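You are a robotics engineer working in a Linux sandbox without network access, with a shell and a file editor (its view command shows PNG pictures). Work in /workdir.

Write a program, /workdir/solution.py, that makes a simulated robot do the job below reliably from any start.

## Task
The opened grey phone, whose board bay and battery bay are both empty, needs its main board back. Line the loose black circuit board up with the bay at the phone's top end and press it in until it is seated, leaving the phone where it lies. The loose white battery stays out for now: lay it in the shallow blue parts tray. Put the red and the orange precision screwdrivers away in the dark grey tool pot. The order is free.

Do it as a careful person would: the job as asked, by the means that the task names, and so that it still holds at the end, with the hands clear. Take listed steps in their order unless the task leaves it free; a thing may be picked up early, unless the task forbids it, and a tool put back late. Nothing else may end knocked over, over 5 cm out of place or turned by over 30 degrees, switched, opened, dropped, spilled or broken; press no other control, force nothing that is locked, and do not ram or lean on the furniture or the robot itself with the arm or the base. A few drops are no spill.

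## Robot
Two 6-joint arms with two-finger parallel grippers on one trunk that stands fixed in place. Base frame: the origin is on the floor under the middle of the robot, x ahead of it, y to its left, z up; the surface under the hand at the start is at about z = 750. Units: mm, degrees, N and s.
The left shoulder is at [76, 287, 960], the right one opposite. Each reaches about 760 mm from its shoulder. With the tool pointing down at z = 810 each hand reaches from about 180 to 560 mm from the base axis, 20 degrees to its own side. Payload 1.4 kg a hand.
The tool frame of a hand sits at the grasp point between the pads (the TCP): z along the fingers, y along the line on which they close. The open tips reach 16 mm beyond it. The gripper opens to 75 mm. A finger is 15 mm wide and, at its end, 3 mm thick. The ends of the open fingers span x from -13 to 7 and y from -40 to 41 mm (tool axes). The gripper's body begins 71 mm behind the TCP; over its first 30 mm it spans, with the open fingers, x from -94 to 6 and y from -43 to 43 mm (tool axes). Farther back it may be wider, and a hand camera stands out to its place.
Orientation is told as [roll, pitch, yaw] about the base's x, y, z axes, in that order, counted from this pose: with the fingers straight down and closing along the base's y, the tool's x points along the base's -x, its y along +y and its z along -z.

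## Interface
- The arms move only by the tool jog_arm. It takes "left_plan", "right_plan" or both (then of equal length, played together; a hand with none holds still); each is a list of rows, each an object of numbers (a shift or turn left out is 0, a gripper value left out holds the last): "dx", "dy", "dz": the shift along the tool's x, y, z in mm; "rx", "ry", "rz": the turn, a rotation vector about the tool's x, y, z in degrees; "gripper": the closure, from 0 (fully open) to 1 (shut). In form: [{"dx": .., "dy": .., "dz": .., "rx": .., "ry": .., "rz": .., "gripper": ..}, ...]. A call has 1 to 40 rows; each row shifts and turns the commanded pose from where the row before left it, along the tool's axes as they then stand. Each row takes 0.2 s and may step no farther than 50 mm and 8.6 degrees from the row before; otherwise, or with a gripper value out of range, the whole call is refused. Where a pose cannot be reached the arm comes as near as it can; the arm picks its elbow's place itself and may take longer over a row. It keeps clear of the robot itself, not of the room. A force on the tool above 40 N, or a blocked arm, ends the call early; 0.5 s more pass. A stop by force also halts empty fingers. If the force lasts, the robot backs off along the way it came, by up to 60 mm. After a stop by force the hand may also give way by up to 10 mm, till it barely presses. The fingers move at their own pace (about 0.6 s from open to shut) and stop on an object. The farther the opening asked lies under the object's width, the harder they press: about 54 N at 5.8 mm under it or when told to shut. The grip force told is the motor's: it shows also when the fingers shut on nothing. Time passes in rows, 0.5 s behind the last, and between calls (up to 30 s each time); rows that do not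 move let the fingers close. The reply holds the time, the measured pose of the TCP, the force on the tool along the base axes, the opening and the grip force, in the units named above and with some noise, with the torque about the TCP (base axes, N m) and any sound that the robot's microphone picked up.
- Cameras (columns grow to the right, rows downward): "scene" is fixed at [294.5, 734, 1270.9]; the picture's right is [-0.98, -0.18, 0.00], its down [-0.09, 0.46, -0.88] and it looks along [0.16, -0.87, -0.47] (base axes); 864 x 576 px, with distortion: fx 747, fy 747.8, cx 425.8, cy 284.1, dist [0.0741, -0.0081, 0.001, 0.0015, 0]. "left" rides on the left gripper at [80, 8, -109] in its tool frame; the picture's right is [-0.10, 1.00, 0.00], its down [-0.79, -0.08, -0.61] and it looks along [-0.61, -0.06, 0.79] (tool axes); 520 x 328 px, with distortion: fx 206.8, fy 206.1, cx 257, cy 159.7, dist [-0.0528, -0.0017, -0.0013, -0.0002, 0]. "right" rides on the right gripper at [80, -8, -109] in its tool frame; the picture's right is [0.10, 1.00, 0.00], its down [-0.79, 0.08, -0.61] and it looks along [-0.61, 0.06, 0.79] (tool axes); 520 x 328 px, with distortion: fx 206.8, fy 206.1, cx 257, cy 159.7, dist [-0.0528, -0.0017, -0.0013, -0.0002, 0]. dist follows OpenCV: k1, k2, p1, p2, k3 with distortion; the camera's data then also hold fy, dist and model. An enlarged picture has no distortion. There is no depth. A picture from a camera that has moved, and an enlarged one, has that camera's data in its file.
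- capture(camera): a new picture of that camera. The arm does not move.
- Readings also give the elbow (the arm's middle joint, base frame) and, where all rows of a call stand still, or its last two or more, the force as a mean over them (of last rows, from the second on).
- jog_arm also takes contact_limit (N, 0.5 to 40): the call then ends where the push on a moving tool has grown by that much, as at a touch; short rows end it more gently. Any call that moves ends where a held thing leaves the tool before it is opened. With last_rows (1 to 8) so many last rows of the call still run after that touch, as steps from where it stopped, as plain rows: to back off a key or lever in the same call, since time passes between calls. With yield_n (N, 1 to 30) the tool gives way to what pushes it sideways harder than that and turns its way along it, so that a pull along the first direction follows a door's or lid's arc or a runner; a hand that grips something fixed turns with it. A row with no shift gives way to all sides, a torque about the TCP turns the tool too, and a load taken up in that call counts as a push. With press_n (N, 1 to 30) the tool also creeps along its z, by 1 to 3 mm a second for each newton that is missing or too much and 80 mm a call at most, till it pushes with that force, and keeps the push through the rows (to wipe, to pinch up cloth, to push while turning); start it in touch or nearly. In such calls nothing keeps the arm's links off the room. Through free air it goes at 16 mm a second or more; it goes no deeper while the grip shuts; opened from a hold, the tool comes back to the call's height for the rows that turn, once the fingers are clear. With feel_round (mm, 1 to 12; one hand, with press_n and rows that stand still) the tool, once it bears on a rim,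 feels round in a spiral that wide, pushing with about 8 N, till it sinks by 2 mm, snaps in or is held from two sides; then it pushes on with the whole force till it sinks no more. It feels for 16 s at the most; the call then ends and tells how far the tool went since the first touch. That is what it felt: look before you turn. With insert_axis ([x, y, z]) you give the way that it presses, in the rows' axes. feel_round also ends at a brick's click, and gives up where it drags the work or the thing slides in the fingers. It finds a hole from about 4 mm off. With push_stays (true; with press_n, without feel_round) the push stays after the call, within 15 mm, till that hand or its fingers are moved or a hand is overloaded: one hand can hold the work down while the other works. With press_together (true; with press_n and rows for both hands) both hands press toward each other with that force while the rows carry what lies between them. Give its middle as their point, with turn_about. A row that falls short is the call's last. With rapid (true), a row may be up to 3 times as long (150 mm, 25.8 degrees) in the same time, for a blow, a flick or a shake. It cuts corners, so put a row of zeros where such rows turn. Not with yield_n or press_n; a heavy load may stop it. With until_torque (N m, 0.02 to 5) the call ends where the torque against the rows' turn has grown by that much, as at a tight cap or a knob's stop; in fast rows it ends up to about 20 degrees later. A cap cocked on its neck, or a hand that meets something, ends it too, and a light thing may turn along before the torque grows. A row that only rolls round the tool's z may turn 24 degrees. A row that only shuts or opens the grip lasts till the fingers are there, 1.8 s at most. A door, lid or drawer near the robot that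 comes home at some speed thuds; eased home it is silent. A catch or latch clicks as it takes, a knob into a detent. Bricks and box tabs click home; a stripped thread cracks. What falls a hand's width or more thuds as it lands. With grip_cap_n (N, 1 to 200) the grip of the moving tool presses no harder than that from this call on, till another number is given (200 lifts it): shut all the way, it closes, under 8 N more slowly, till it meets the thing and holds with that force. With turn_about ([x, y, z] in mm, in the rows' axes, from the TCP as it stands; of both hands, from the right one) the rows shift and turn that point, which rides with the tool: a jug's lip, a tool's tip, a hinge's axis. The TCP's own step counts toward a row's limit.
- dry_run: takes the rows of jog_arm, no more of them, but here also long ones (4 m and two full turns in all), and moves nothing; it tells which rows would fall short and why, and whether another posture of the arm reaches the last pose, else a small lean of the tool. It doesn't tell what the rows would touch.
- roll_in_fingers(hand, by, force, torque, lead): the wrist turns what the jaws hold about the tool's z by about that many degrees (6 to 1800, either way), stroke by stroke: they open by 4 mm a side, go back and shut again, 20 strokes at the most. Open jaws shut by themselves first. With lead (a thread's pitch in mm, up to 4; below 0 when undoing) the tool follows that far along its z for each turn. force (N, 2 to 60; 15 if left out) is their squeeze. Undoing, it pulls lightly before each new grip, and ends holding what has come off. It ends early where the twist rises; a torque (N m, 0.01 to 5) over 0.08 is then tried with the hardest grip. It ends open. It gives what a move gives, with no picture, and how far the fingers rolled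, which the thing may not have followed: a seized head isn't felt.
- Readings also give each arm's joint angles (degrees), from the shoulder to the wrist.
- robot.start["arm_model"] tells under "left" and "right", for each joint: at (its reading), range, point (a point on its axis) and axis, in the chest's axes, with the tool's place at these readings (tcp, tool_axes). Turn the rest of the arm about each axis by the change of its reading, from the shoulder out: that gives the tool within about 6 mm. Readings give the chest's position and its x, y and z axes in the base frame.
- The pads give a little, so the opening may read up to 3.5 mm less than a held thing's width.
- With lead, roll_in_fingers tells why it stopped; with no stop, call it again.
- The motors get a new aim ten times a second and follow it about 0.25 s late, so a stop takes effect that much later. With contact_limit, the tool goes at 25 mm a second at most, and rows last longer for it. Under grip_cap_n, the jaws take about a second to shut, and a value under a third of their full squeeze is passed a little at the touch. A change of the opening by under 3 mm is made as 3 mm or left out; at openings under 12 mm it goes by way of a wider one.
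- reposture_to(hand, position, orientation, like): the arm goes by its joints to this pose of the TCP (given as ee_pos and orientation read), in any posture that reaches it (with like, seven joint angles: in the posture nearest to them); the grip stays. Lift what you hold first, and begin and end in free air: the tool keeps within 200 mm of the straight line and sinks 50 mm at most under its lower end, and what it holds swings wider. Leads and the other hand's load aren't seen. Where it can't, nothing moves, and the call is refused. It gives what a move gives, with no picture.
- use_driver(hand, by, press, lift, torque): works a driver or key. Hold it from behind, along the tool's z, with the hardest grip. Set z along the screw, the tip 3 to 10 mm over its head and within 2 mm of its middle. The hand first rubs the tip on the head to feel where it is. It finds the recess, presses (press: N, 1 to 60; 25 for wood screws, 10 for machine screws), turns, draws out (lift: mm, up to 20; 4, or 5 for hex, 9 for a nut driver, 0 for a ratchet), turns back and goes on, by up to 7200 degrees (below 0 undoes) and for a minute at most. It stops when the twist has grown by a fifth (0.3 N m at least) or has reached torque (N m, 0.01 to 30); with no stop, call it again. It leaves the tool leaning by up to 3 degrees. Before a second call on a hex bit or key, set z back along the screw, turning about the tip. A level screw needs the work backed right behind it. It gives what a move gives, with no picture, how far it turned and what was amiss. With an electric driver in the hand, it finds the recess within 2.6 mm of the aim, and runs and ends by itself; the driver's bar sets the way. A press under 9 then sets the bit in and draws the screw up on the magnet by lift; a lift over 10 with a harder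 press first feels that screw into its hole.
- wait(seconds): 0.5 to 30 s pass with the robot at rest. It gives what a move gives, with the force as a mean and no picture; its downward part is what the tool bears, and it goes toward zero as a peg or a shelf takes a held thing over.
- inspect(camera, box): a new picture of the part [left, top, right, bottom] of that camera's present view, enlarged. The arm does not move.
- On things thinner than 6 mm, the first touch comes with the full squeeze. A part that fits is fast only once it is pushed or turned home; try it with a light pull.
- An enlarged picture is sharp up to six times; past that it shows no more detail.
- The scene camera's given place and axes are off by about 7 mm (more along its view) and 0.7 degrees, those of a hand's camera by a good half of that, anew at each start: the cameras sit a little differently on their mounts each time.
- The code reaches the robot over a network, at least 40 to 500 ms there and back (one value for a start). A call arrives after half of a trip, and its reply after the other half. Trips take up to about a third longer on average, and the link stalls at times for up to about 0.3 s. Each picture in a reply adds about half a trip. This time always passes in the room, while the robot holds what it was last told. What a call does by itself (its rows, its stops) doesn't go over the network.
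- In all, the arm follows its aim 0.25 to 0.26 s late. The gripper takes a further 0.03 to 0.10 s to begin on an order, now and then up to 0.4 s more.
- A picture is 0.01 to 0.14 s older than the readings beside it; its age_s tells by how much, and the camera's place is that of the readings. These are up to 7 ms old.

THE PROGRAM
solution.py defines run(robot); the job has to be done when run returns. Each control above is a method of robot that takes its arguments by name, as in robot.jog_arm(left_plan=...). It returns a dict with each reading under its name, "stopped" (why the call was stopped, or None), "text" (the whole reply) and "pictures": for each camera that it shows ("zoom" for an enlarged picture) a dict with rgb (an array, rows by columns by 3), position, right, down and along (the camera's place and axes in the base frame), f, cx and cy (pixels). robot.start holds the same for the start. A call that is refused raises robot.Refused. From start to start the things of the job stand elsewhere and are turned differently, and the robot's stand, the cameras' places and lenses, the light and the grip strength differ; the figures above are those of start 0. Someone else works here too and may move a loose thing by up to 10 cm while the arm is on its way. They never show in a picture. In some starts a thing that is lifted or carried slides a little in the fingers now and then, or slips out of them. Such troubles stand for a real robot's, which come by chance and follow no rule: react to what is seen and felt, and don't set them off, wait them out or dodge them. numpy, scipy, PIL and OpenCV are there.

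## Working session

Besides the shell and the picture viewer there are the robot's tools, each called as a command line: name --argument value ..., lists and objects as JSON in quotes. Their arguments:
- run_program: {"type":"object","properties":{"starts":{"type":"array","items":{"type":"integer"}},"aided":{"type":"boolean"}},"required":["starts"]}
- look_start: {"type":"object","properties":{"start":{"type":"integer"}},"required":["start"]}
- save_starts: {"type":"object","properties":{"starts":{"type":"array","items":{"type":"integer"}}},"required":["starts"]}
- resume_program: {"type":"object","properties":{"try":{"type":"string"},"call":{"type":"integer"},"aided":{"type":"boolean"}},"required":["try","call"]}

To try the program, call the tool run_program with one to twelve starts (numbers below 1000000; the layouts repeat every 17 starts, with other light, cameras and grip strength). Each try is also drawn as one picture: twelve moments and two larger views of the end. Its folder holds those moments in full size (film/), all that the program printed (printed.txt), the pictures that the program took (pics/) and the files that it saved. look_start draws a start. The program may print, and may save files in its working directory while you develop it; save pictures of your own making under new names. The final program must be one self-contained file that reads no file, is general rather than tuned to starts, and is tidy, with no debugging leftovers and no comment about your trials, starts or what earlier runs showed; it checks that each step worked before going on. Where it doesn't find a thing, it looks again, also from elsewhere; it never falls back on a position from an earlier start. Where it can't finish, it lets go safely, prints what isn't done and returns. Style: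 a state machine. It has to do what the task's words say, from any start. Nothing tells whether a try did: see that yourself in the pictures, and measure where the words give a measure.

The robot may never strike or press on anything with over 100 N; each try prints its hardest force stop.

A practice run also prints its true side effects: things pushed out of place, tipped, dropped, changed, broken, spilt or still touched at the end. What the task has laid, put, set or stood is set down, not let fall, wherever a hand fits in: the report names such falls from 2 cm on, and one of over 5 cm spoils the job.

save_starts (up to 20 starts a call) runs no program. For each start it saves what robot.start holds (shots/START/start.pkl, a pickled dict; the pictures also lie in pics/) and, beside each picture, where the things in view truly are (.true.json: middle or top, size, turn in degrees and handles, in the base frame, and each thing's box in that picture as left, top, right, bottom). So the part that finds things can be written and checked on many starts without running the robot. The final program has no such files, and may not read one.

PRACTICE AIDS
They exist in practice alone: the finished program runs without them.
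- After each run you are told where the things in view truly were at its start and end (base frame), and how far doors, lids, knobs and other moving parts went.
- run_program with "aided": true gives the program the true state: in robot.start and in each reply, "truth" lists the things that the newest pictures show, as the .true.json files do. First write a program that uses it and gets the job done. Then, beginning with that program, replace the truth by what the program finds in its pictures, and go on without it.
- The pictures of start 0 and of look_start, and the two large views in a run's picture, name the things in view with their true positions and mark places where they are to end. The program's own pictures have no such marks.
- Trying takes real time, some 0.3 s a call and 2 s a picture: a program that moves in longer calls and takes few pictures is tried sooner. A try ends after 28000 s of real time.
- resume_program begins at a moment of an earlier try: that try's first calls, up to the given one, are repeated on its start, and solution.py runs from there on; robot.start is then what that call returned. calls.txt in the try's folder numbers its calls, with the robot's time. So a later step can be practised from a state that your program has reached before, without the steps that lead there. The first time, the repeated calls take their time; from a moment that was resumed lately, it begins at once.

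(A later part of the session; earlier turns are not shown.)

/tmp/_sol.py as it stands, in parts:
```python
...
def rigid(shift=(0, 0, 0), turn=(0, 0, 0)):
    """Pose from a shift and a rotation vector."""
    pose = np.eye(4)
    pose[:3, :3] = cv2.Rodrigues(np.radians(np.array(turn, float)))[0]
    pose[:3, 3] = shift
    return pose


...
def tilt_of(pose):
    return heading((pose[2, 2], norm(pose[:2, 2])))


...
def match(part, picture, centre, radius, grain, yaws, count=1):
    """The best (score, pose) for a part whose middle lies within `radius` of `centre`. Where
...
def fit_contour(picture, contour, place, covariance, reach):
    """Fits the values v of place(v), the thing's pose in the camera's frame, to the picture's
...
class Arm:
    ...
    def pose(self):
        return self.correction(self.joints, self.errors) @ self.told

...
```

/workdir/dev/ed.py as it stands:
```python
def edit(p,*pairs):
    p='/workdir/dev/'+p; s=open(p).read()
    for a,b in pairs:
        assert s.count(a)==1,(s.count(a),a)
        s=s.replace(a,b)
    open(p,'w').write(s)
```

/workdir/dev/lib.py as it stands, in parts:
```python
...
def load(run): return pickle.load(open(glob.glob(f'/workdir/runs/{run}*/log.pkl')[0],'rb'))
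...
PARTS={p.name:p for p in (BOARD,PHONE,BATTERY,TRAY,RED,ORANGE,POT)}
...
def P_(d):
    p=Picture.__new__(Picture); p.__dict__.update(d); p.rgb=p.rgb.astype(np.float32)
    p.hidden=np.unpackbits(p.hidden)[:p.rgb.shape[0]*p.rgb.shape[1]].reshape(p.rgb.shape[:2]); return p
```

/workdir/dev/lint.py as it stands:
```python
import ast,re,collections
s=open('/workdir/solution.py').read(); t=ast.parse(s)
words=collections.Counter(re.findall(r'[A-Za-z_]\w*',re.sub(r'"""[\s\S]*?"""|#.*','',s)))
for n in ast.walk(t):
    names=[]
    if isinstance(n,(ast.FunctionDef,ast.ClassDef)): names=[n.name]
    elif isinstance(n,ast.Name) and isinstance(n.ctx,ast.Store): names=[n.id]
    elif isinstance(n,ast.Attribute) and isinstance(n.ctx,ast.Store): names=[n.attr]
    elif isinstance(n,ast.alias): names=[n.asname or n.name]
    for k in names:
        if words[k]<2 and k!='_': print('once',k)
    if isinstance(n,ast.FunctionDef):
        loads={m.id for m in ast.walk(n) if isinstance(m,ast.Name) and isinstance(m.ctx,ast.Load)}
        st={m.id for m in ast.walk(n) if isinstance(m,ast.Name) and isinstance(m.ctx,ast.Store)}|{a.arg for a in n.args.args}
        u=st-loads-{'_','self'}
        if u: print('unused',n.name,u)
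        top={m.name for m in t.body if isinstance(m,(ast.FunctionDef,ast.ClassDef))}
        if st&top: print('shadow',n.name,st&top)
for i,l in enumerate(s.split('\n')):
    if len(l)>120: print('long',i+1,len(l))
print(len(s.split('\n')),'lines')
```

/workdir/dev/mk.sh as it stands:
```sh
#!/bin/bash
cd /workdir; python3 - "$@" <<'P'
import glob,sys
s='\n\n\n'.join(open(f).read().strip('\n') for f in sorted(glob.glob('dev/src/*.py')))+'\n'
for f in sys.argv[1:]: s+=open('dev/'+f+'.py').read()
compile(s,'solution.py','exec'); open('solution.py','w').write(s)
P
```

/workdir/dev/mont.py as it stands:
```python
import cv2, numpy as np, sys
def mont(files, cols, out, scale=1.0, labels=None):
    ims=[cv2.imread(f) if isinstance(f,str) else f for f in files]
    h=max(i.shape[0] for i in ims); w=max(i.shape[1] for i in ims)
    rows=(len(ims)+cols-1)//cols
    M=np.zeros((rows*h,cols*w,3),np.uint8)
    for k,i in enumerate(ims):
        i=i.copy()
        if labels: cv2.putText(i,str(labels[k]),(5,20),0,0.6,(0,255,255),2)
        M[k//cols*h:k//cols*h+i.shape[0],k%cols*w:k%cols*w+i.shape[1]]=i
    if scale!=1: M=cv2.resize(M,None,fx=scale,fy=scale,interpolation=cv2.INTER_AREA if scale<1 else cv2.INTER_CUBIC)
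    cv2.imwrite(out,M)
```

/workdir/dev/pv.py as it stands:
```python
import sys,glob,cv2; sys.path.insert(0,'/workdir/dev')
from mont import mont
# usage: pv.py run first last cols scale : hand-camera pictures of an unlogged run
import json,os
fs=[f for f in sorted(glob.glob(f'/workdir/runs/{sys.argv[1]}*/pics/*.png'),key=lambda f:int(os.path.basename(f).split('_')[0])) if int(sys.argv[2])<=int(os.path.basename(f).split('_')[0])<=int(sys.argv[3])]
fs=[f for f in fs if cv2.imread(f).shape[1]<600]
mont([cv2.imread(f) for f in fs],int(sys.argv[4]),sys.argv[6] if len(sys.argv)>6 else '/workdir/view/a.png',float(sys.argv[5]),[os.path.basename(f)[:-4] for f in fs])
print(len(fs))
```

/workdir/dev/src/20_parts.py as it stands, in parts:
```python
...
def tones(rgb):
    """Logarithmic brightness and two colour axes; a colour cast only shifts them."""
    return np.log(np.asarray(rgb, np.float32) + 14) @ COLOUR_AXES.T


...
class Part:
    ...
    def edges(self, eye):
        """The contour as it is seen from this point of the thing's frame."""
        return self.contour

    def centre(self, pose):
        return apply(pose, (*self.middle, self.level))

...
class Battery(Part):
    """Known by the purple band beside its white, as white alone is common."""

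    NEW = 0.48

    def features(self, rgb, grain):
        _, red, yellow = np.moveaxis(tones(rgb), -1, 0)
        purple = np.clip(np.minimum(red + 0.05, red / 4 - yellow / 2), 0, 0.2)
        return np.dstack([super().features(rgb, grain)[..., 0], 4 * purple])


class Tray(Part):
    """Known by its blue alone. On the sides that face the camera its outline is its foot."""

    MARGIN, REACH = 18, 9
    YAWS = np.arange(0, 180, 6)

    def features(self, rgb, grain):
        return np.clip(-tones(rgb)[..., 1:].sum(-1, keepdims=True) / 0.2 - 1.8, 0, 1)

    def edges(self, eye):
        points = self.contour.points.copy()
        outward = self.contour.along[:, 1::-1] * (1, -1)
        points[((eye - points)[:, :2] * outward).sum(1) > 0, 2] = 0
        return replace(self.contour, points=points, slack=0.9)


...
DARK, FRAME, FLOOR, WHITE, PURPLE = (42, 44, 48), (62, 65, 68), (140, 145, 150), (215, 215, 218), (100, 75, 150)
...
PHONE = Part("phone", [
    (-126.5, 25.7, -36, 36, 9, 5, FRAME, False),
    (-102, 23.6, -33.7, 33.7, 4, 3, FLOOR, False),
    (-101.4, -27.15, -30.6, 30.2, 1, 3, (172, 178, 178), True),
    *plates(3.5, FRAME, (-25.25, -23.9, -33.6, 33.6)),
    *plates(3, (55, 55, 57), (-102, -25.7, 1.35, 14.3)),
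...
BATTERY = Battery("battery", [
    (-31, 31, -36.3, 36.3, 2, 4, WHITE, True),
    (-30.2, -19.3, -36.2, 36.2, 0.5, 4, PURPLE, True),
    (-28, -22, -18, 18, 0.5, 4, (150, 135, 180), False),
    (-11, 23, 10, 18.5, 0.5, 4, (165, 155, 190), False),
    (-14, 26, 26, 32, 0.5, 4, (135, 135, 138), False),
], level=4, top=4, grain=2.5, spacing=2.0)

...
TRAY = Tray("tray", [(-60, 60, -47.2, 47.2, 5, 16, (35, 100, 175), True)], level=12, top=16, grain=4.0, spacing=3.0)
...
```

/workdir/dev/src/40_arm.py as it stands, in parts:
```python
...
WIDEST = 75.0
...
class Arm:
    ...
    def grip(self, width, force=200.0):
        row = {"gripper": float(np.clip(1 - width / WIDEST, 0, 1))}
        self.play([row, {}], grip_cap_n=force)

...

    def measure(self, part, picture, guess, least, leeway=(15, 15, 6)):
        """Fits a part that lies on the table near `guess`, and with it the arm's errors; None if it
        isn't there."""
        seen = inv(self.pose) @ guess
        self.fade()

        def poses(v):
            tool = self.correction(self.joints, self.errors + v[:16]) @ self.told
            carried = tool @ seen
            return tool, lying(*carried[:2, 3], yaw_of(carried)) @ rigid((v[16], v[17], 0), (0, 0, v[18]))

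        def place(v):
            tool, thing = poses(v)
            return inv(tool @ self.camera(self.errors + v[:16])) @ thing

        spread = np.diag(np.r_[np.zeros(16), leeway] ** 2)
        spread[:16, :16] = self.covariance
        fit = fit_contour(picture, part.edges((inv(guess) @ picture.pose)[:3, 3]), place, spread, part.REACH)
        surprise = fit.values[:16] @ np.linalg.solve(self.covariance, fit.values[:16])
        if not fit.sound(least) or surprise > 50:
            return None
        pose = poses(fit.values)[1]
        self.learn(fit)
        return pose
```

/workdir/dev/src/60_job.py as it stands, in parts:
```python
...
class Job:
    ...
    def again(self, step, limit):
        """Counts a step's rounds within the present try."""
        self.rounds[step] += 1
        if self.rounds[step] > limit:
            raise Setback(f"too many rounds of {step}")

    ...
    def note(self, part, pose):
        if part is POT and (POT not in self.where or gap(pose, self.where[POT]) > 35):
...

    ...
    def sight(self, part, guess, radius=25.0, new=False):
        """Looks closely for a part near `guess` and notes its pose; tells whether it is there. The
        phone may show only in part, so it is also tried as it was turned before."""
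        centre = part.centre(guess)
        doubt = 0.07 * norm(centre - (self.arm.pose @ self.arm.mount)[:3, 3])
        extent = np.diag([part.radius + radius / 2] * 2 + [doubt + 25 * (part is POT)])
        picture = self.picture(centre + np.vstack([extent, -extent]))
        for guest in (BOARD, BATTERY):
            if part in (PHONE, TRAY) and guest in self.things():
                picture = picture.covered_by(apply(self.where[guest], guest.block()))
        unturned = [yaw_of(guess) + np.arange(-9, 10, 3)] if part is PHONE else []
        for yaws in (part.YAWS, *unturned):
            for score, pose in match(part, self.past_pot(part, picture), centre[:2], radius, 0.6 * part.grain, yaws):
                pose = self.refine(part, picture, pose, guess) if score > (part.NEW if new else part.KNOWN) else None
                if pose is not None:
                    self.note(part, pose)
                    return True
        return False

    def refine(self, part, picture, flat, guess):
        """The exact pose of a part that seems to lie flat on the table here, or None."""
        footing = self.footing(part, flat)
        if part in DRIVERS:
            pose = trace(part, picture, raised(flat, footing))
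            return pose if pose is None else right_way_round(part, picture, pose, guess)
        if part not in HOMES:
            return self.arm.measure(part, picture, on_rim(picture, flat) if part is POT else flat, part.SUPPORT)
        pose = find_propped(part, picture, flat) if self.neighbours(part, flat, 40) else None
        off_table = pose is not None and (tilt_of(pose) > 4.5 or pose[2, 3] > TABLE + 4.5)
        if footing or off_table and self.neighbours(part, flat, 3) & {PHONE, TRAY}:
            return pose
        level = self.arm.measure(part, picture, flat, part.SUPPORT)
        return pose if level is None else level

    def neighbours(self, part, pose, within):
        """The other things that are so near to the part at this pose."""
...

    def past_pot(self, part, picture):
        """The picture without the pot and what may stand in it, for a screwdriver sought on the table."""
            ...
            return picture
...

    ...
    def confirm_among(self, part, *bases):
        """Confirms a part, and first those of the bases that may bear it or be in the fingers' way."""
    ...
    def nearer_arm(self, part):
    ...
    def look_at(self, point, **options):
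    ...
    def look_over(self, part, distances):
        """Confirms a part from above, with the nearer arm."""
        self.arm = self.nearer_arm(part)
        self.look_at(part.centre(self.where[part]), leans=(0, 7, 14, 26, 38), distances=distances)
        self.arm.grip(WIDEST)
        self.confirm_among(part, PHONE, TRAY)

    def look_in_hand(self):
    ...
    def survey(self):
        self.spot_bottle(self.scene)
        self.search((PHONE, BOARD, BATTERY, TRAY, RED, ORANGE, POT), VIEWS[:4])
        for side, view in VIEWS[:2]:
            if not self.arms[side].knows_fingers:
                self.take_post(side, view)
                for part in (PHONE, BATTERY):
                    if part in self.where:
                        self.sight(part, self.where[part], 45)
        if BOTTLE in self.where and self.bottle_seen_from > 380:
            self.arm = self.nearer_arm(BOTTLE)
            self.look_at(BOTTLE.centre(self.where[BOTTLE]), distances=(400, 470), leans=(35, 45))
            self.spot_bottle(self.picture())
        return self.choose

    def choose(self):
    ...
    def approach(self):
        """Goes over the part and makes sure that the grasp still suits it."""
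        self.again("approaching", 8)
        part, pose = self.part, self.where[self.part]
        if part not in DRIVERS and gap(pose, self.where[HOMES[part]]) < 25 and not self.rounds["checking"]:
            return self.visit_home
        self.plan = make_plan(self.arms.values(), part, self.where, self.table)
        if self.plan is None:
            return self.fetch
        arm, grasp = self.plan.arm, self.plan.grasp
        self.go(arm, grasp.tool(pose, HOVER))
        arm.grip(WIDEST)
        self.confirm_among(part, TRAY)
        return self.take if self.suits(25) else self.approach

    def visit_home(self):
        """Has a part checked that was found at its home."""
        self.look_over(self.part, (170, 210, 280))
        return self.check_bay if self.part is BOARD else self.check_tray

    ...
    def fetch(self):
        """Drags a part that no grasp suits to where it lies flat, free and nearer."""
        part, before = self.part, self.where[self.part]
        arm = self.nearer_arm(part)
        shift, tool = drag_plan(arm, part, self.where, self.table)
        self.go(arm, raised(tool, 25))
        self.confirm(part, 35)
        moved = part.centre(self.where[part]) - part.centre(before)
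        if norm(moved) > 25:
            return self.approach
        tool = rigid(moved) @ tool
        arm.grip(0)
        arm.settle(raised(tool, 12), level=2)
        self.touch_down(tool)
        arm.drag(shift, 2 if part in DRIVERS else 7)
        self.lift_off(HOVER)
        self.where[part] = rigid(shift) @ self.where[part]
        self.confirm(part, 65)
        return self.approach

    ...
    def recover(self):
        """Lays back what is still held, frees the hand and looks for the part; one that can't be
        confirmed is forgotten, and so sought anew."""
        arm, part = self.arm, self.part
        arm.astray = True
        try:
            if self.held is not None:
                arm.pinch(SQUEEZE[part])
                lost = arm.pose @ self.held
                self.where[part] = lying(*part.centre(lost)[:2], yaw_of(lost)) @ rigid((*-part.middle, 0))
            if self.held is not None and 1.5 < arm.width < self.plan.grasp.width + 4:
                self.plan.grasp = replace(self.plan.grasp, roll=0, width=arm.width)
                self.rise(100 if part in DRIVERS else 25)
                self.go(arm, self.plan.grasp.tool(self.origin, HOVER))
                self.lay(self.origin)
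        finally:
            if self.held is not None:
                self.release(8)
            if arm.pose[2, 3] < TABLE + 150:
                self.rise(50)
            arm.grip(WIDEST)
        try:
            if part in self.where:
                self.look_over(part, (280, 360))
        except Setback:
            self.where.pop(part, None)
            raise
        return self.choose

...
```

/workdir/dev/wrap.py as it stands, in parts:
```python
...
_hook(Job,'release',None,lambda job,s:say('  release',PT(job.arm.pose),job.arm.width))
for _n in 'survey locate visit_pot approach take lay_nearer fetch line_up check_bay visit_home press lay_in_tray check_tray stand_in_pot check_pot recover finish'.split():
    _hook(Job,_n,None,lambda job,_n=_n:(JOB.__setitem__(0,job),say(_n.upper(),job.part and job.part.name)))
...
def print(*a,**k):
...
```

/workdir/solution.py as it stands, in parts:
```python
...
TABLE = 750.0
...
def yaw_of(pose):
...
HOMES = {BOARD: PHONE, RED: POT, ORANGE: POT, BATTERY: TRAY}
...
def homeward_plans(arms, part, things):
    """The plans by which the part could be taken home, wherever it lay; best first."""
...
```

View /workdir/view/a.png

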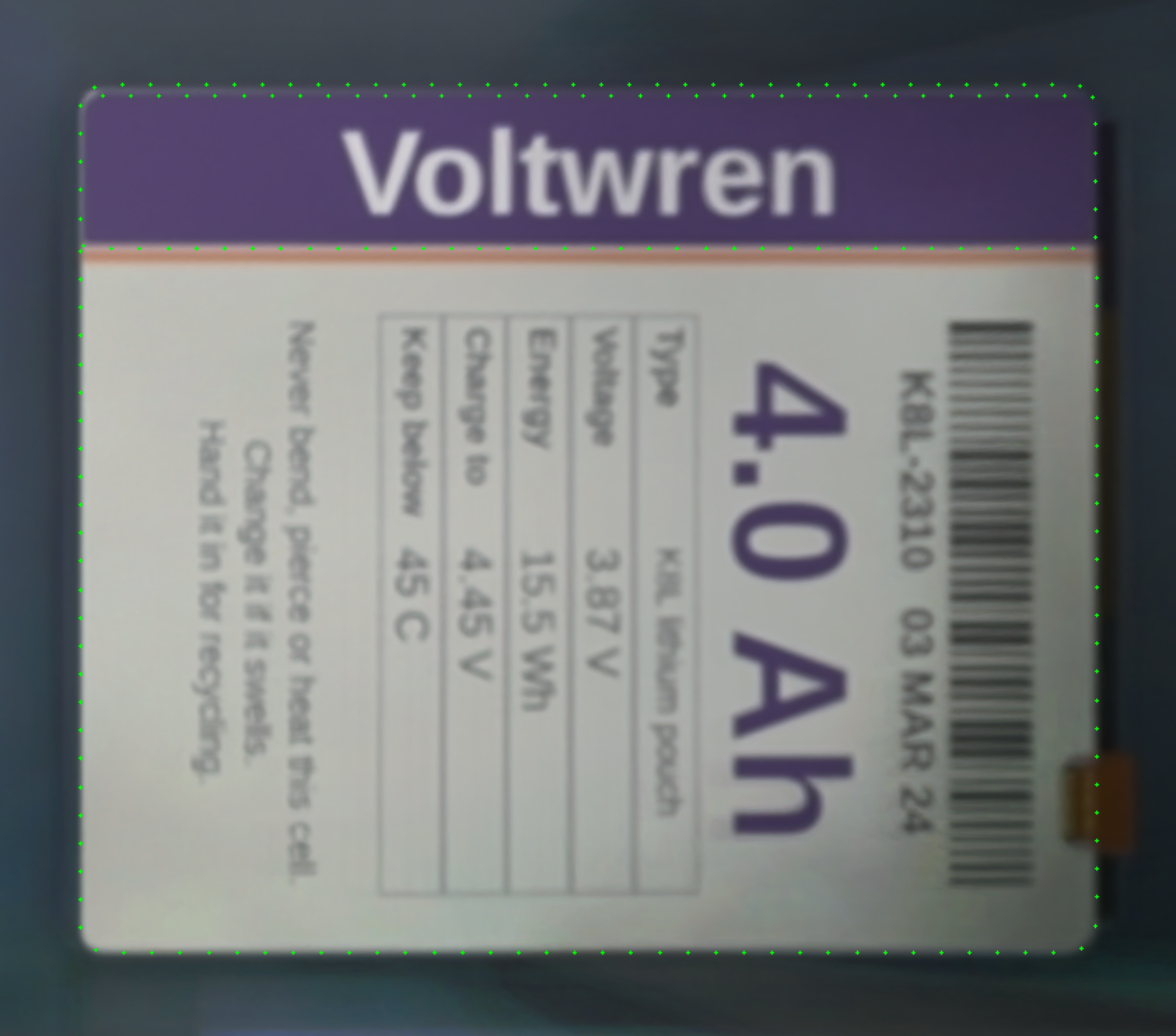

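```bash
cd /workdir/dev; ls ../runs/045_start410/pics/*.png | wc -l; grep -n "" ../runs/045_start410/calls.txt | sed -n '215,222p' | cut -c1-150; ls ../runs/045_start410/pics/*.png | xargs -n1 basename | tr '\n' ' ' | cut -c1-3000
```

```text
205
215:215 288.0 s jog_arm
216:216 288.1 s inspect
217:217 289.6 s jog_arm
218:218 291.3 s jog_arm
219:219 291.4 s inspect
220:220 292.3 s jog_arm
221:221 293.1 s jog_arm
222:222 293.9 s jog_arm
000_left.png 000_right.png 000_scene.png 004_zoom.png 005_left.png 006_zoom.png 007_zoom.png 008_zoom.png 009_zoom.png 011_zoom.png 012_zoom.png 013_zoom.png 014_zoom.png 015_zoom.png 016_zoom.png 017_zoom.png 018_zoom.png 022_zoom.png 023_zoom.png 024_right.png 025_zoom.png 027_zoom.png 031_zoom.png 032_left.png 035_zoom.png 037_zoom.png 039_zoom.png 049_zoom.png 052_zoom.png 053_zoom.png 055_zoom.png 057_zoom.png 064_zoom.png 078_zoom.png 081_zoom.png 082_zoom.png 085_zoom.png 087_zoom.png 090_zoom.png 099_zoom.png 102_zoom.png 111_zoom.png 114_zoom.png 116_zoom.png 119_zoom.png 130_zoom.png 132_zoom.png 133_zoom.png 134_zoom.png 137_zoom.png 141_zoom.png 150_zoom.png 151_zoom.png 152_zoom.png 156_zoom.png 158_zoom.png 159_zoom.png 162_zoom.png 173_zoom.png 182_zoom.png 187_zoom.png 200_zoom.png 202_zoom.png 203_zoom.png 205_zoom.png 207_zoom.png 208_zoom.png 211_zoom.png 221_zoom.png 229_zoom.png 231_zoom.png 239_zoom.png 243_zoom.png 245_zoom.png 248_zoom.png 250_zoom.png 253_zoom.png 262_zoom.png 265_zoom.png 266_zoom.png 267_zoom.png 269_zoom.png 272_zoom.png 280_zoom.png 281_zoom.png 282_zoom.png 286_zoom.png 288_zoom.png 289_zoom.png 291_zoom.png 292_right.png 293_zoom.png 294_zoom.png 295_zoom.png 302_zoom.png 303_left.png 304_zoom.png 305_zoom.png 306_zoom.png 309_zoom.png 310_right.png 311_zoom.png 313_zoom.png 314_zoom.png 315_right.png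 316_zoom.png 317_zoom.png 318_zoom.png 325_zoom.png 326_left.png 327_zoom.png 328_zoom.png 329_zoom.png 333_zoom.png 334_right.png 335_zoom.png 337_zoom.png 339_zoom.png 340_zoom.png 342_zoom.png 344_zoom.png 345_zoom.png 347_zoom.png 362_zoom.png 364_zoom.png 365_zoom.png 366_right.png 368_zoom.png 369_zoom.png 370_zoom.png 373_zoom.png 374_left.png 375_zoom.png 376_zoom.png 377_zoom.png 380_zoom.png 381_right.png 382_zoom.png 385_zoom.png 387_zoom.png 388_zoom.png 390_zoom.png 392_zoom.png 394_zoom.png 395_right.png 396_zoom.png 397_zoom.png 398_zoom.png 404_zoom.png 405_left.png 406_zoom.png 408_zoom.png 409_zoom.png 412_zoom.png 413_right.png 414_zoom.png 415_zoom.png 416_zoom.png 419_zoom.png 420_left.png 421_zoom.png 425_zoom.png 426_zoom.png 427_right.png 428_zoom.png 429_zoom.png 430_zoom.png 436_zoom.png 437_left.png 438_zoom.png 439_zoom.png 440_zoom.png 444_zoom.png 445_right.png 446_zoom.png 447_zoom.png 448_zoom.png 451_zoom.png 452_left.png 453_zoom.png 456_zoom.png 457_zoom.png 458_right.png 459_zoom.png 460_zoom.png 462_zoom.png 468_zoom.png 469_left.png 470_zoom.png 471_zoom.png 472_zoom.png 475_zoom.png 476_right.png 477_zoom.png 478_zoom.png 479_zoom.png 483_zoom.png 484_left.png 485_zoom.png 488_zoom.png 489_zoom.png 490_right.png 491_zoom.png 492_zoom.png 493_zoom.png 
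```

```bash
cd /workdir/dev; python3 pv.py 045_start410 288 370 5 0.7
```

```text
35
```

View /workdir/view/a.png

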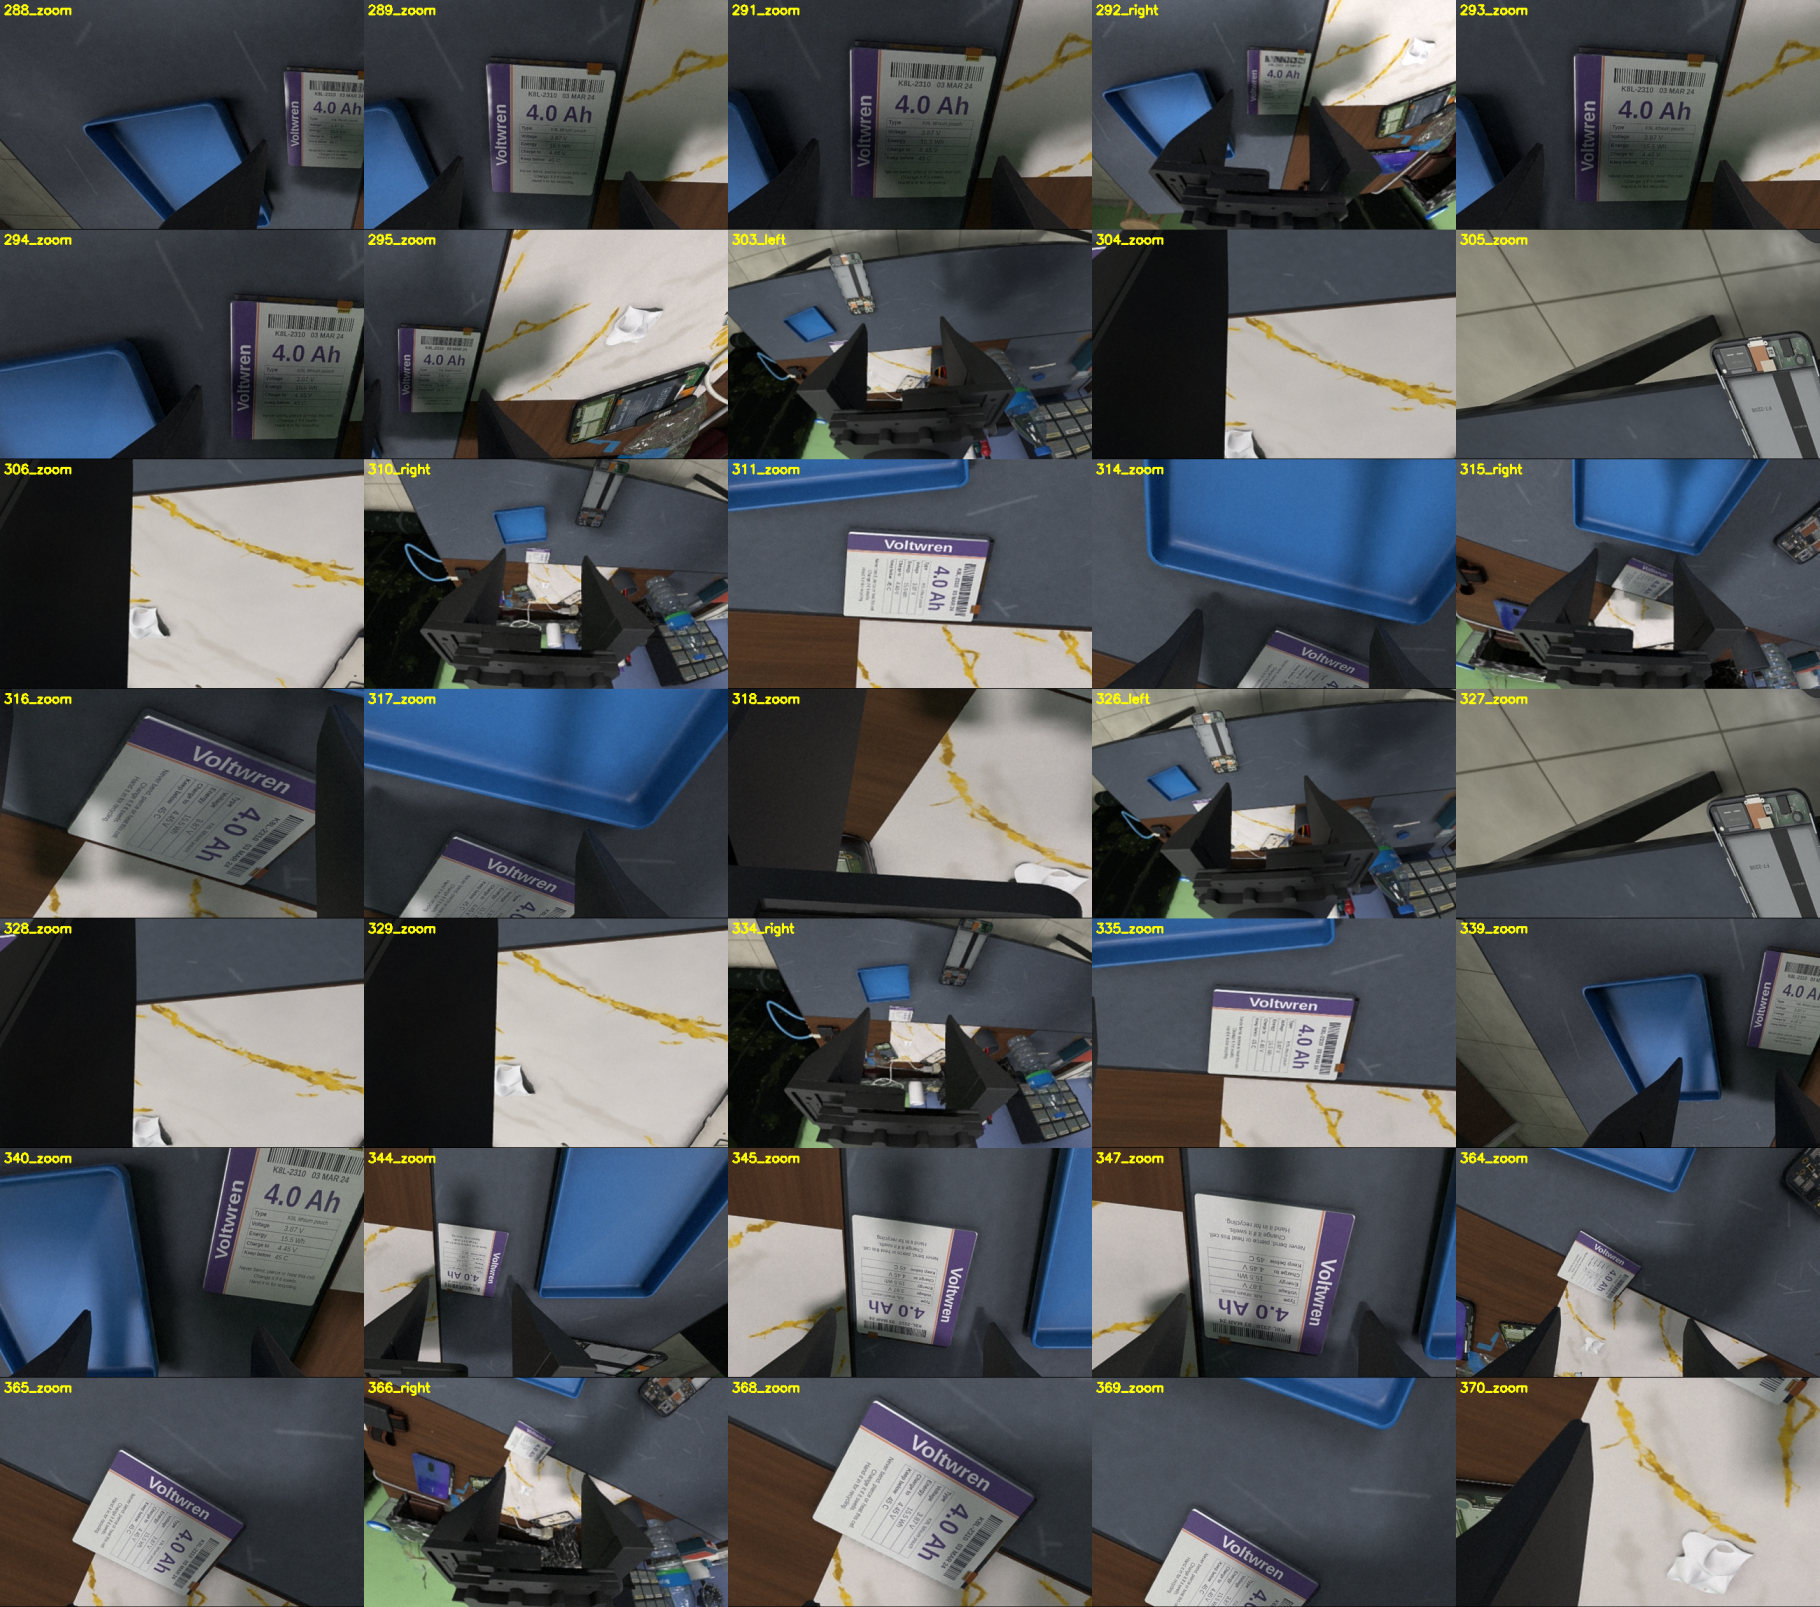

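```bash
cd /workdir/dev; cp -r src src_v4; cat > /tmp/e.py <<'E'
from ed import edit
edit('src/20_parts.py',
('''    (-31, 31, -36.3, 36.3, 2, 4, WHITE, True),
    (-30.2, -19.3, -36.2, 36.2, 0.5, 4, PURPLE, True),
''','''    (-28, 31, -36.3, 36.3, 2, 4, WHITE, True),
    (-30.4, -19.6, -36.3, 36.3, 0.5, 4, PURPLE, True),
'''),
('''], level=4, top=4, grain=2.5, spacing=2.0)''','''], level=4, top=4, grain=2.5, spacing=2.0, box=(-31, 31, -36.3, 36.3))'''),
('''    """Known by its blue alone. On the sides that face the camera its outline is its foot."""
''','''    """Known by its blue, which isn't violet. On the sides that face the camera its outline is its foot."""
'''),
('''        return np.clip(-tones(rgb)[..., 1:].sum(-1, keepdims=True) / 0.2 - 1.8, 0, 1)
''','''        _, red, yellow = np.moveaxis(tones(rgb), -1, 0)
        return np.clip(np.minimum(-5 * (red + yellow) - 1.8, 4 * yellow - 12 * red + 0.5), 0, 1)[..., None]
'''))
E
python3 /tmp/e.py 2>&1 || (cp /tmp/e.py ./_e.py; python3 _e.py; rm _e.py); cat > t_b3.py <<'E'
from lib import *
from multiprocessing import Pool
name=sys.argv[1]; part=PARTS[name]
D=[d for d in pickle.load(open(f'/tmp/ds_{name}.pkl','rb')) if d['guess'] is not None]
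def one(j):
    d=D[j]; pic=P_(d['pic']); out=[]
    for s,p in match(part,pic,part.centre(d['guess'])[:2],38,0.6*part.grain,part.YAWS):
        f=fit_contour(pic,part.edges((inv(p)@pic.pose)[:3,3]),lambda v:inv(pic.pose)@p@rigid(v[:3],v[3:]),np.diag(np.square((15,15,8,2,2,6))),part.REACH)
        e=norm(part.centre(p)[:2]-d['true'][:2]) if d['true'] else np.nan
        return (d['run'],d['i'],d['found'] is not None,s,f.support,f.shown,e,norm(pic.pose[:3,3]-p[:3,3]),tilt_of(rigid(turn=f.values[3:])))
cv2.setNumThreads(1)
with Pool(2) as pool: R=[r for r in pool.map(one,range(len(D))) if r]
pickle.dump(R,open(f'/tmp/R_{name}.pkl','wb'))
T=[r for r in R if r[2] or r[6]<30]; Fa=[r for r in R if r not in T]
for lab,S in (('true',T),('false',Fa)):
    A=np.array([r[3:] for r in S]); print(lab,len(S),'score',np.percentile(A[:,0],[0,2,10,50,90,100]),'sup',np.percentile(A[:,1],[0,2,10,50,90,100]))
f=lambda r:'%s %d %s s%.2f sup%.2f sh%.2f e%.0f d%.0f t%.1f'%r
print('low true'); [print(' ',f(r)) for r in T if r[3]<0.55 or r[4]<0.62]
print('high false'); [print(' ',f(r)) for r in Fa if r[3]>0.3]
E
python3 t_b3.py battery; python3 t_b3.py tray
```

```text
Traceback (most recent call last):
  File "/tmp/e.py", line 1, in <module>
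    from ed import edit
ModuleNotFoundError: No module named 'ed'
true 131 score [0.24 0.61 0.69 0.8  0.85 0.9 ] sup [0.43 0.87 0.92 0.98 0.99 1.  ]
false 26 score [0.17 0.17 0.2  0.27 0.29 0.3 ] sup [0.   0.   0.   0.22 0.35 0.98]
low true
  043_start314 10 True s0.24 sup0.43 sh0.62 e308 d423 t0.7
  044_start209 214 True s0.29 sup0.89 sh0.38 e16 d209 t0.9
high false
true 84 score [0.18 0.19 0.31 0.74 0.91 0.98] sup [0.   0.   0.43 0.96 1.   1.  ]
false 27 score [0.19 0.2  0.26 0.38 0.41 0.42] sup [0.   0.   0.   0.   0.   0.54]
low true
  016_start18 176 True s0.45 sup0.60 sh0.90 e27 d184 t1.2
  016_start18 189 True s0.51 sup1.00 sh0.89 e21 d190 t2.1
  018_start20 171 True s0.37 sup0.46 sh0.86 e25 d170 t0.2
  018_start20 182 True s0.49 sup1.00 sh0.90 e9 d178 t0.8
  018_start23 244 True s0.44 sup0.48 sh0.92 e17 d175 t0.4
  018_start23 254 True s0.51 sup0.96 sh0.92 e4 d188 t1.8
  018_start24 169 True s0.33 sup0.43 sh0.84 e26 d185 t2.7
  018_start24 179 True s0.49 sup0.91 sh0.92 e9 d195 t1.5
  019_start22 222 True s0.19 sup0.47 sh0.77 e27 d184 t1.6
  019_start43 169 True s0.42 sup0.50 sh0.86 e15 d179 t0.2
  019_start43 182 True s0.49 sup1.00 sh0.89 e2 d190 t2.2
  022_start51 182 True s0.44 sup0.80 sh0.49 e78 d175 t0.1
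  022_start51 194 True s0.47 sup0.99 sh0.89 e12 d194 t2.0
  022_start53 250 True s0.48 sup0.99 sh1.00 e18 d173 t1.4
  022_start56 189 True s0.19 sup0.00 sh0.44 e61 d236 t0.0
  022_start56 202 True s0.27 sup0.00 sh0.33 e67 d227 t0.1
  022_start57 249 True s0.42 sup0.71 sh1.00 e16 d183 t0.7
  022_start57 265 True s0.51 sup0.99 sh0.91 e4 d195 t1.6
  036_start310 11 False s0.74 sup0.44 sh0.99 e9 d605 t0.4
  036_start310 311 False s0.31 sup0.18 sh0.16 e11 d160 t0.0
  036_start310 326 True s0.40 sup0.55 sh0.48 e70 d164 t0.2
  036_start310 339 True s0.31 sup0.00 sh0.32 e71 d228 t0.0
  041_start208 11 False s0.73 sup0.45 sh0.98 e10 d616 t0.5
  044_start209 233 True s0.18 sup0.00 sh0.39 e70 d228 t0.0
  044_start209 245 True s0.27 sup0.00 sh0.31 e68 d212 t0.0
  044_start309 159 True s0.72 sup0.51 sh0.68 e6 d264 t0.9
  044_start309 236 True s0.33 sup0.64 sh0.86 e13 d186 t0.6
  044_start309 247 True s0.48 sup1.00 sh0.88 e3 d190 t0.2
  044_start310 11 False s0.74 sup0.44 sh0.99 e6 d609 t0.4
  044_start310 329 True s0.38 sup1.00 sh0.26 e27 d158 t0.4
  044_start310 341 True s0.38 sup0.80 sh0.87 e15 d179 t0.7
  044_start310 352 True s0.32 sup0.00 sh0.29 e71 d231 t0.0
  044_start314 219 True s0.46 sup0.63 sh0.65 e7 d188 t0.3
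  044_start314 230 True s0.35 sup0.95 sh0.89 e3 d193 t1.3
  046_start404 228 True s0.28 sup0.48 sh0.49 e78 d169 t0.3
  046_start404 239 True s0.32 sup0.99 sh0.89 e11 d188 t1.9
  046_start410 213 False s0.75 sup0.56 sh0.73 e16 d218 t0.3
  046_start410 227 True s0.35 sup0.73 sh0.86 e18 d177 t1.2
  046_start410 239 True s0.48 sup1.00 sh0.93 e11 d186 t1.6
  046_start411 10 True s0.31 sup0.00 sh0.27 e213 d606 t0.0
high false
  016_start18 10 False s0.38 sup0.00 sh0.58 e509 d452 t2.4
  016_start18 11 False s0.38 sup0.00 sh0.56 e232 d459 t5.2
  018_start23 10 False s0.37 sup0.00 sh0.63 e531 d467 t0.0
  018_start23 11 False s0.41 sup0.00 sh0.44 e270 d495 t0.0
  022_start51 10 False s0.37 sup0.00 sh0.40 e621 d511 t0.0
  022_start51 11 False s0.33 sup0.00 sh0.64 e343 d502 t0.0
  022_start51 180 False s0.38 sup0.54 sh0.54 e65 d176 t0.1
  022_start53 10 False s0.37 sup0.00 sh0.38 e486 d512 t0.0
  022_start53 11 False s0.34 sup0.00 sh0.61 e185 d482 t0.0
  022_start57 10 False s0.36 sup0.00 sh0.64 e545 d483 t0.0
  022_start57 11 False s0.33 sup0.00 sh0.55 e301 d489 t0.2
  029_start204 10 False s0.39 sup0.00 sh0.41 e620 d500 t0.0
  029_start204 11 False s0.40 sup0.00 sh0.41 e322 d522 t0.0
  036_start310 12 False s0.38 sup0.00 sh0.39 e537 d498 t0.0
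  036_start310 13 False s0.42 sup0.00 sh0.39 e186 d511 t0.0
  041_start103 10 False s0.38 sup0.00 sh0.40 e557 d514 t0.0
  041_start103 11 False s0.38 sup0.00 sh0.40 e241 d512 t0.5
  041_start104 11 False s0.34 sup0.00 sh0.54 e462 d501 t0.0
  041_start104 12 False s0.33 sup0.00 sh0.49 e181 d497 t2.6
  041_start208 12 False s0.38 sup0.00 sh0.42 e534 d506 t0.0
  041_start208 13 False s0.42 sup0.00 sh0.41 e195 d516 t0.0
  044_start310 12 False s0.39 sup0.00 sh0.39 e538 d503 t0.0
  044_start310 13 False s0.42 sup0.00 sh0.44 e191 d508 t0.0
```

```bash
cd /workdir/dev; cat > _e.py <<'E'
from ed import edit
edit('src/20_parts.py',
('''    NEW = 0.48
''','''    KNOWN, NEW, SUPPORT = 0.2, 0.48, 0.55
'''),
('''    MARGIN, REACH = 18, 9
''','''    MARGIN, REACH = 18, 9
    KNOWN, NEW, SUPPORT = 0.25, 0.55, 0.42
'''))
edit('src/40_arm.py',
('''    def measure(self, part, picture, guess, least, leeway=(15, 15, 6)):
        """Fits a part that lies on the table near `guess`, and with it the arm's errors; None if it
        isn't there."""
''','''    def measure(self, part, picture, guess, least, leeway=(15, 15, 6), credible=50.0):
        """Fits a part that lies on the table near `guess`, and with it the arm's errors; None if it
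        isn't there, or if the errors would have to change by more than is credible."""
'''),
('surprise > 50:','surprise > credible:'))
edit('src/60_job.py',
('''        """Looks closely for a part near `guess` and notes its pose; tells whether it is there. The
        phone may show only in part, so it is also tried as it was turned before."""
''','''        """Looks closely for a part near `guess` and notes its pose; tells whether it is there. The
        phone and the tray may show only in part, so their former turn is given some favour."""
'''),
('''        unturned = [yaw_of(guess) + np.arange(-9, 10, 3)] if part is PHONE else []
        for yaws in (part.YAWS, *unturned):
            for score, pose in match(part, self.past_pot(part, picture), centre[:2], radius, 0.6 * part.grain, yaws):
                pose = self.refine(part, picture, pose, guess) if score > (part.NEW if new else part.KNOWN) else None
                if pose is not None:
                    self.note(part, pose)
                    return True
        return False
''','''        turns = [(0.0, part.YAWS)] + [(0.06, yaw_of(guess) + np.arange(-9, 10, 3))] * (part in (PHONE, TRAY))
        found = [(score + favour, pose) for favour, yaws in turns
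                 for score, pose in match(part, self.past_pot(part, picture), centre[:2], radius, 0.6 * part.grain, yaws)
                 if score > (part.NEW if new else part.KNOWN)]
        for _, flat in sorted(found, key=lambda option: -option[0]):
            pose = self.refine(part, picture, flat, guess)
            if pose is not None:
                self.note(part, pose)
                return True
        return False
'''),
('''        off_table = pose is not None and (tilt_of(pose) > 4.5 or pose[2, 3] > TABLE + 4.5)
        if footing or off_table and self.neighbours(part, flat, 3) & {PHONE, TRAY}:
            return pose
        level = self.arm.measure(part, picture, flat, part.SUPPORT)
        return pose if level is None else level
''','''        if footing:
            return pose
        off_table = pose is not None and (tilt_of(pose) > 4.5 or pose[2, 3] > TABLE + 4.5)
        leaning = off_table and self.neighbours(part, flat, 3) & {PHONE, TRAY}
        level = self.arm.measure(part, picture, flat, part.SUPPORT, credible=12 if leaning else 50)
        return pose if level is None else level
'''),
('''        """Confirms a part from above, with the nearer arm."""
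        self.arm = self.nearer_arm(part)
        self.look_at(part.centre(self.where[part]), leans=(0, 7, 14, 26, 38), distances=distances)
        self.arm.grip(WIDEST)
        self.confirm_among(part, PHONE, TRAY)
''','''        """Confirms a part from above, with the nearer arm; if that can't be done, it is forgotten."""
        try:
            self.arm = self.nearer_arm(part)
            self.look_at(part.centre(self.where[part]), leans=(0, 7, 14, 26, 38), distances=distances)
            self.arm.grip(WIDEST)
            self.confirm_among(part, PHONE, TRAY)
        except Setback:
            self.where.pop(part, None)
            raise
'''),
('''        if self.plan is None:
            return self.fetch
''','''        if self.plan is None:
            return self.review
'''),
('''    def visit_home(self):
''','''    def review(self):
        """Where there is no plan, looks again from near at what hinders one: the home or the part."""
        home = HOMES[self.part]
        if not homeward_plans(self.arms.values(), self.part, self.where):
            self.again(f"looking for a way to the {home.name}", 1)
            self.look_over(home, (280, 360))
            return self.approach
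        if self.rounds["reviewing"]:
            return self.fetch
        self.again("reviewing", 1)
        self.look_over(self.part, (210, 280, 360))
        return self.approach

    def visit_home(self):
'''),
('''        part, before = self.part, self.where[self.part]
        arm = self.nearer_arm(part)
''','''        self.again("dragging", 3)
        part, before = self.part, self.where[self.part]
        arm = self.nearer_arm(part)
'''),
('''        """Lays back what is still held, frees the hand and looks for the part; one that can't be
        confirmed is forgotten, and so sought anew."""
''','''        """Lays back what is still held, frees the hand and looks for the part."""
'''),
('''        try:
            if part in self.where:
                self.look_over(part, (280, 360))
        except Setback:
            self.where.pop(part, None)
            raise
        return self.choose
''','''        if part in self.where:
            self.look_over(part, (280, 360))
        return self.choose
'''))
E
python3 _e.py; rm _e.py; sed -i "s/'survey locate visit_pot approach take/'survey locate visit_pot approach review take/" wrap.py; cd ..; dev/mk.sh; python3 dev/lint.py; awk 'length>120' solution.py; dev/mk.sh wrap
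```

```text
unused edges {'eye'}
unused features {'grain'}
long 1503 121
2000 lines
                 for score, pose in match(part, self.past_pot(part, picture), centre[:2], radius, 0.6 * part.grain, yaws)
```

```bash
cd /workdir/dev; cat > _e.py <<'E'
from ed import edit
edit('src/60_job.py',
('''        found = [(score + favour, pose) for favour, yaws in turns
                 for score, pose in match(part, self.past_pot(part, picture), centre[:2], radius, 0.6 * part.grain, yaws)
''','''        clear = self.past_pot(part, picture)
        found = [(score + favour, pose) for favour, yaws in turns
                 for score, pose in match(part, clear, centre[:2], radius, 0.6 * part.grain, yaws)
'''))
E
python3 _e.py; rm _e.py; cd ..; dev/mk.sh; python3 dev/lint.py; dev/mk.sh wrap; df -h /workdir | tail -1; du -sh runs
```

```text
unused edges {'eye'}
unused features {'grain'}
2001 lines
/dev/vda        252G  5.1G   77G   7% /
3.3G	runs
```

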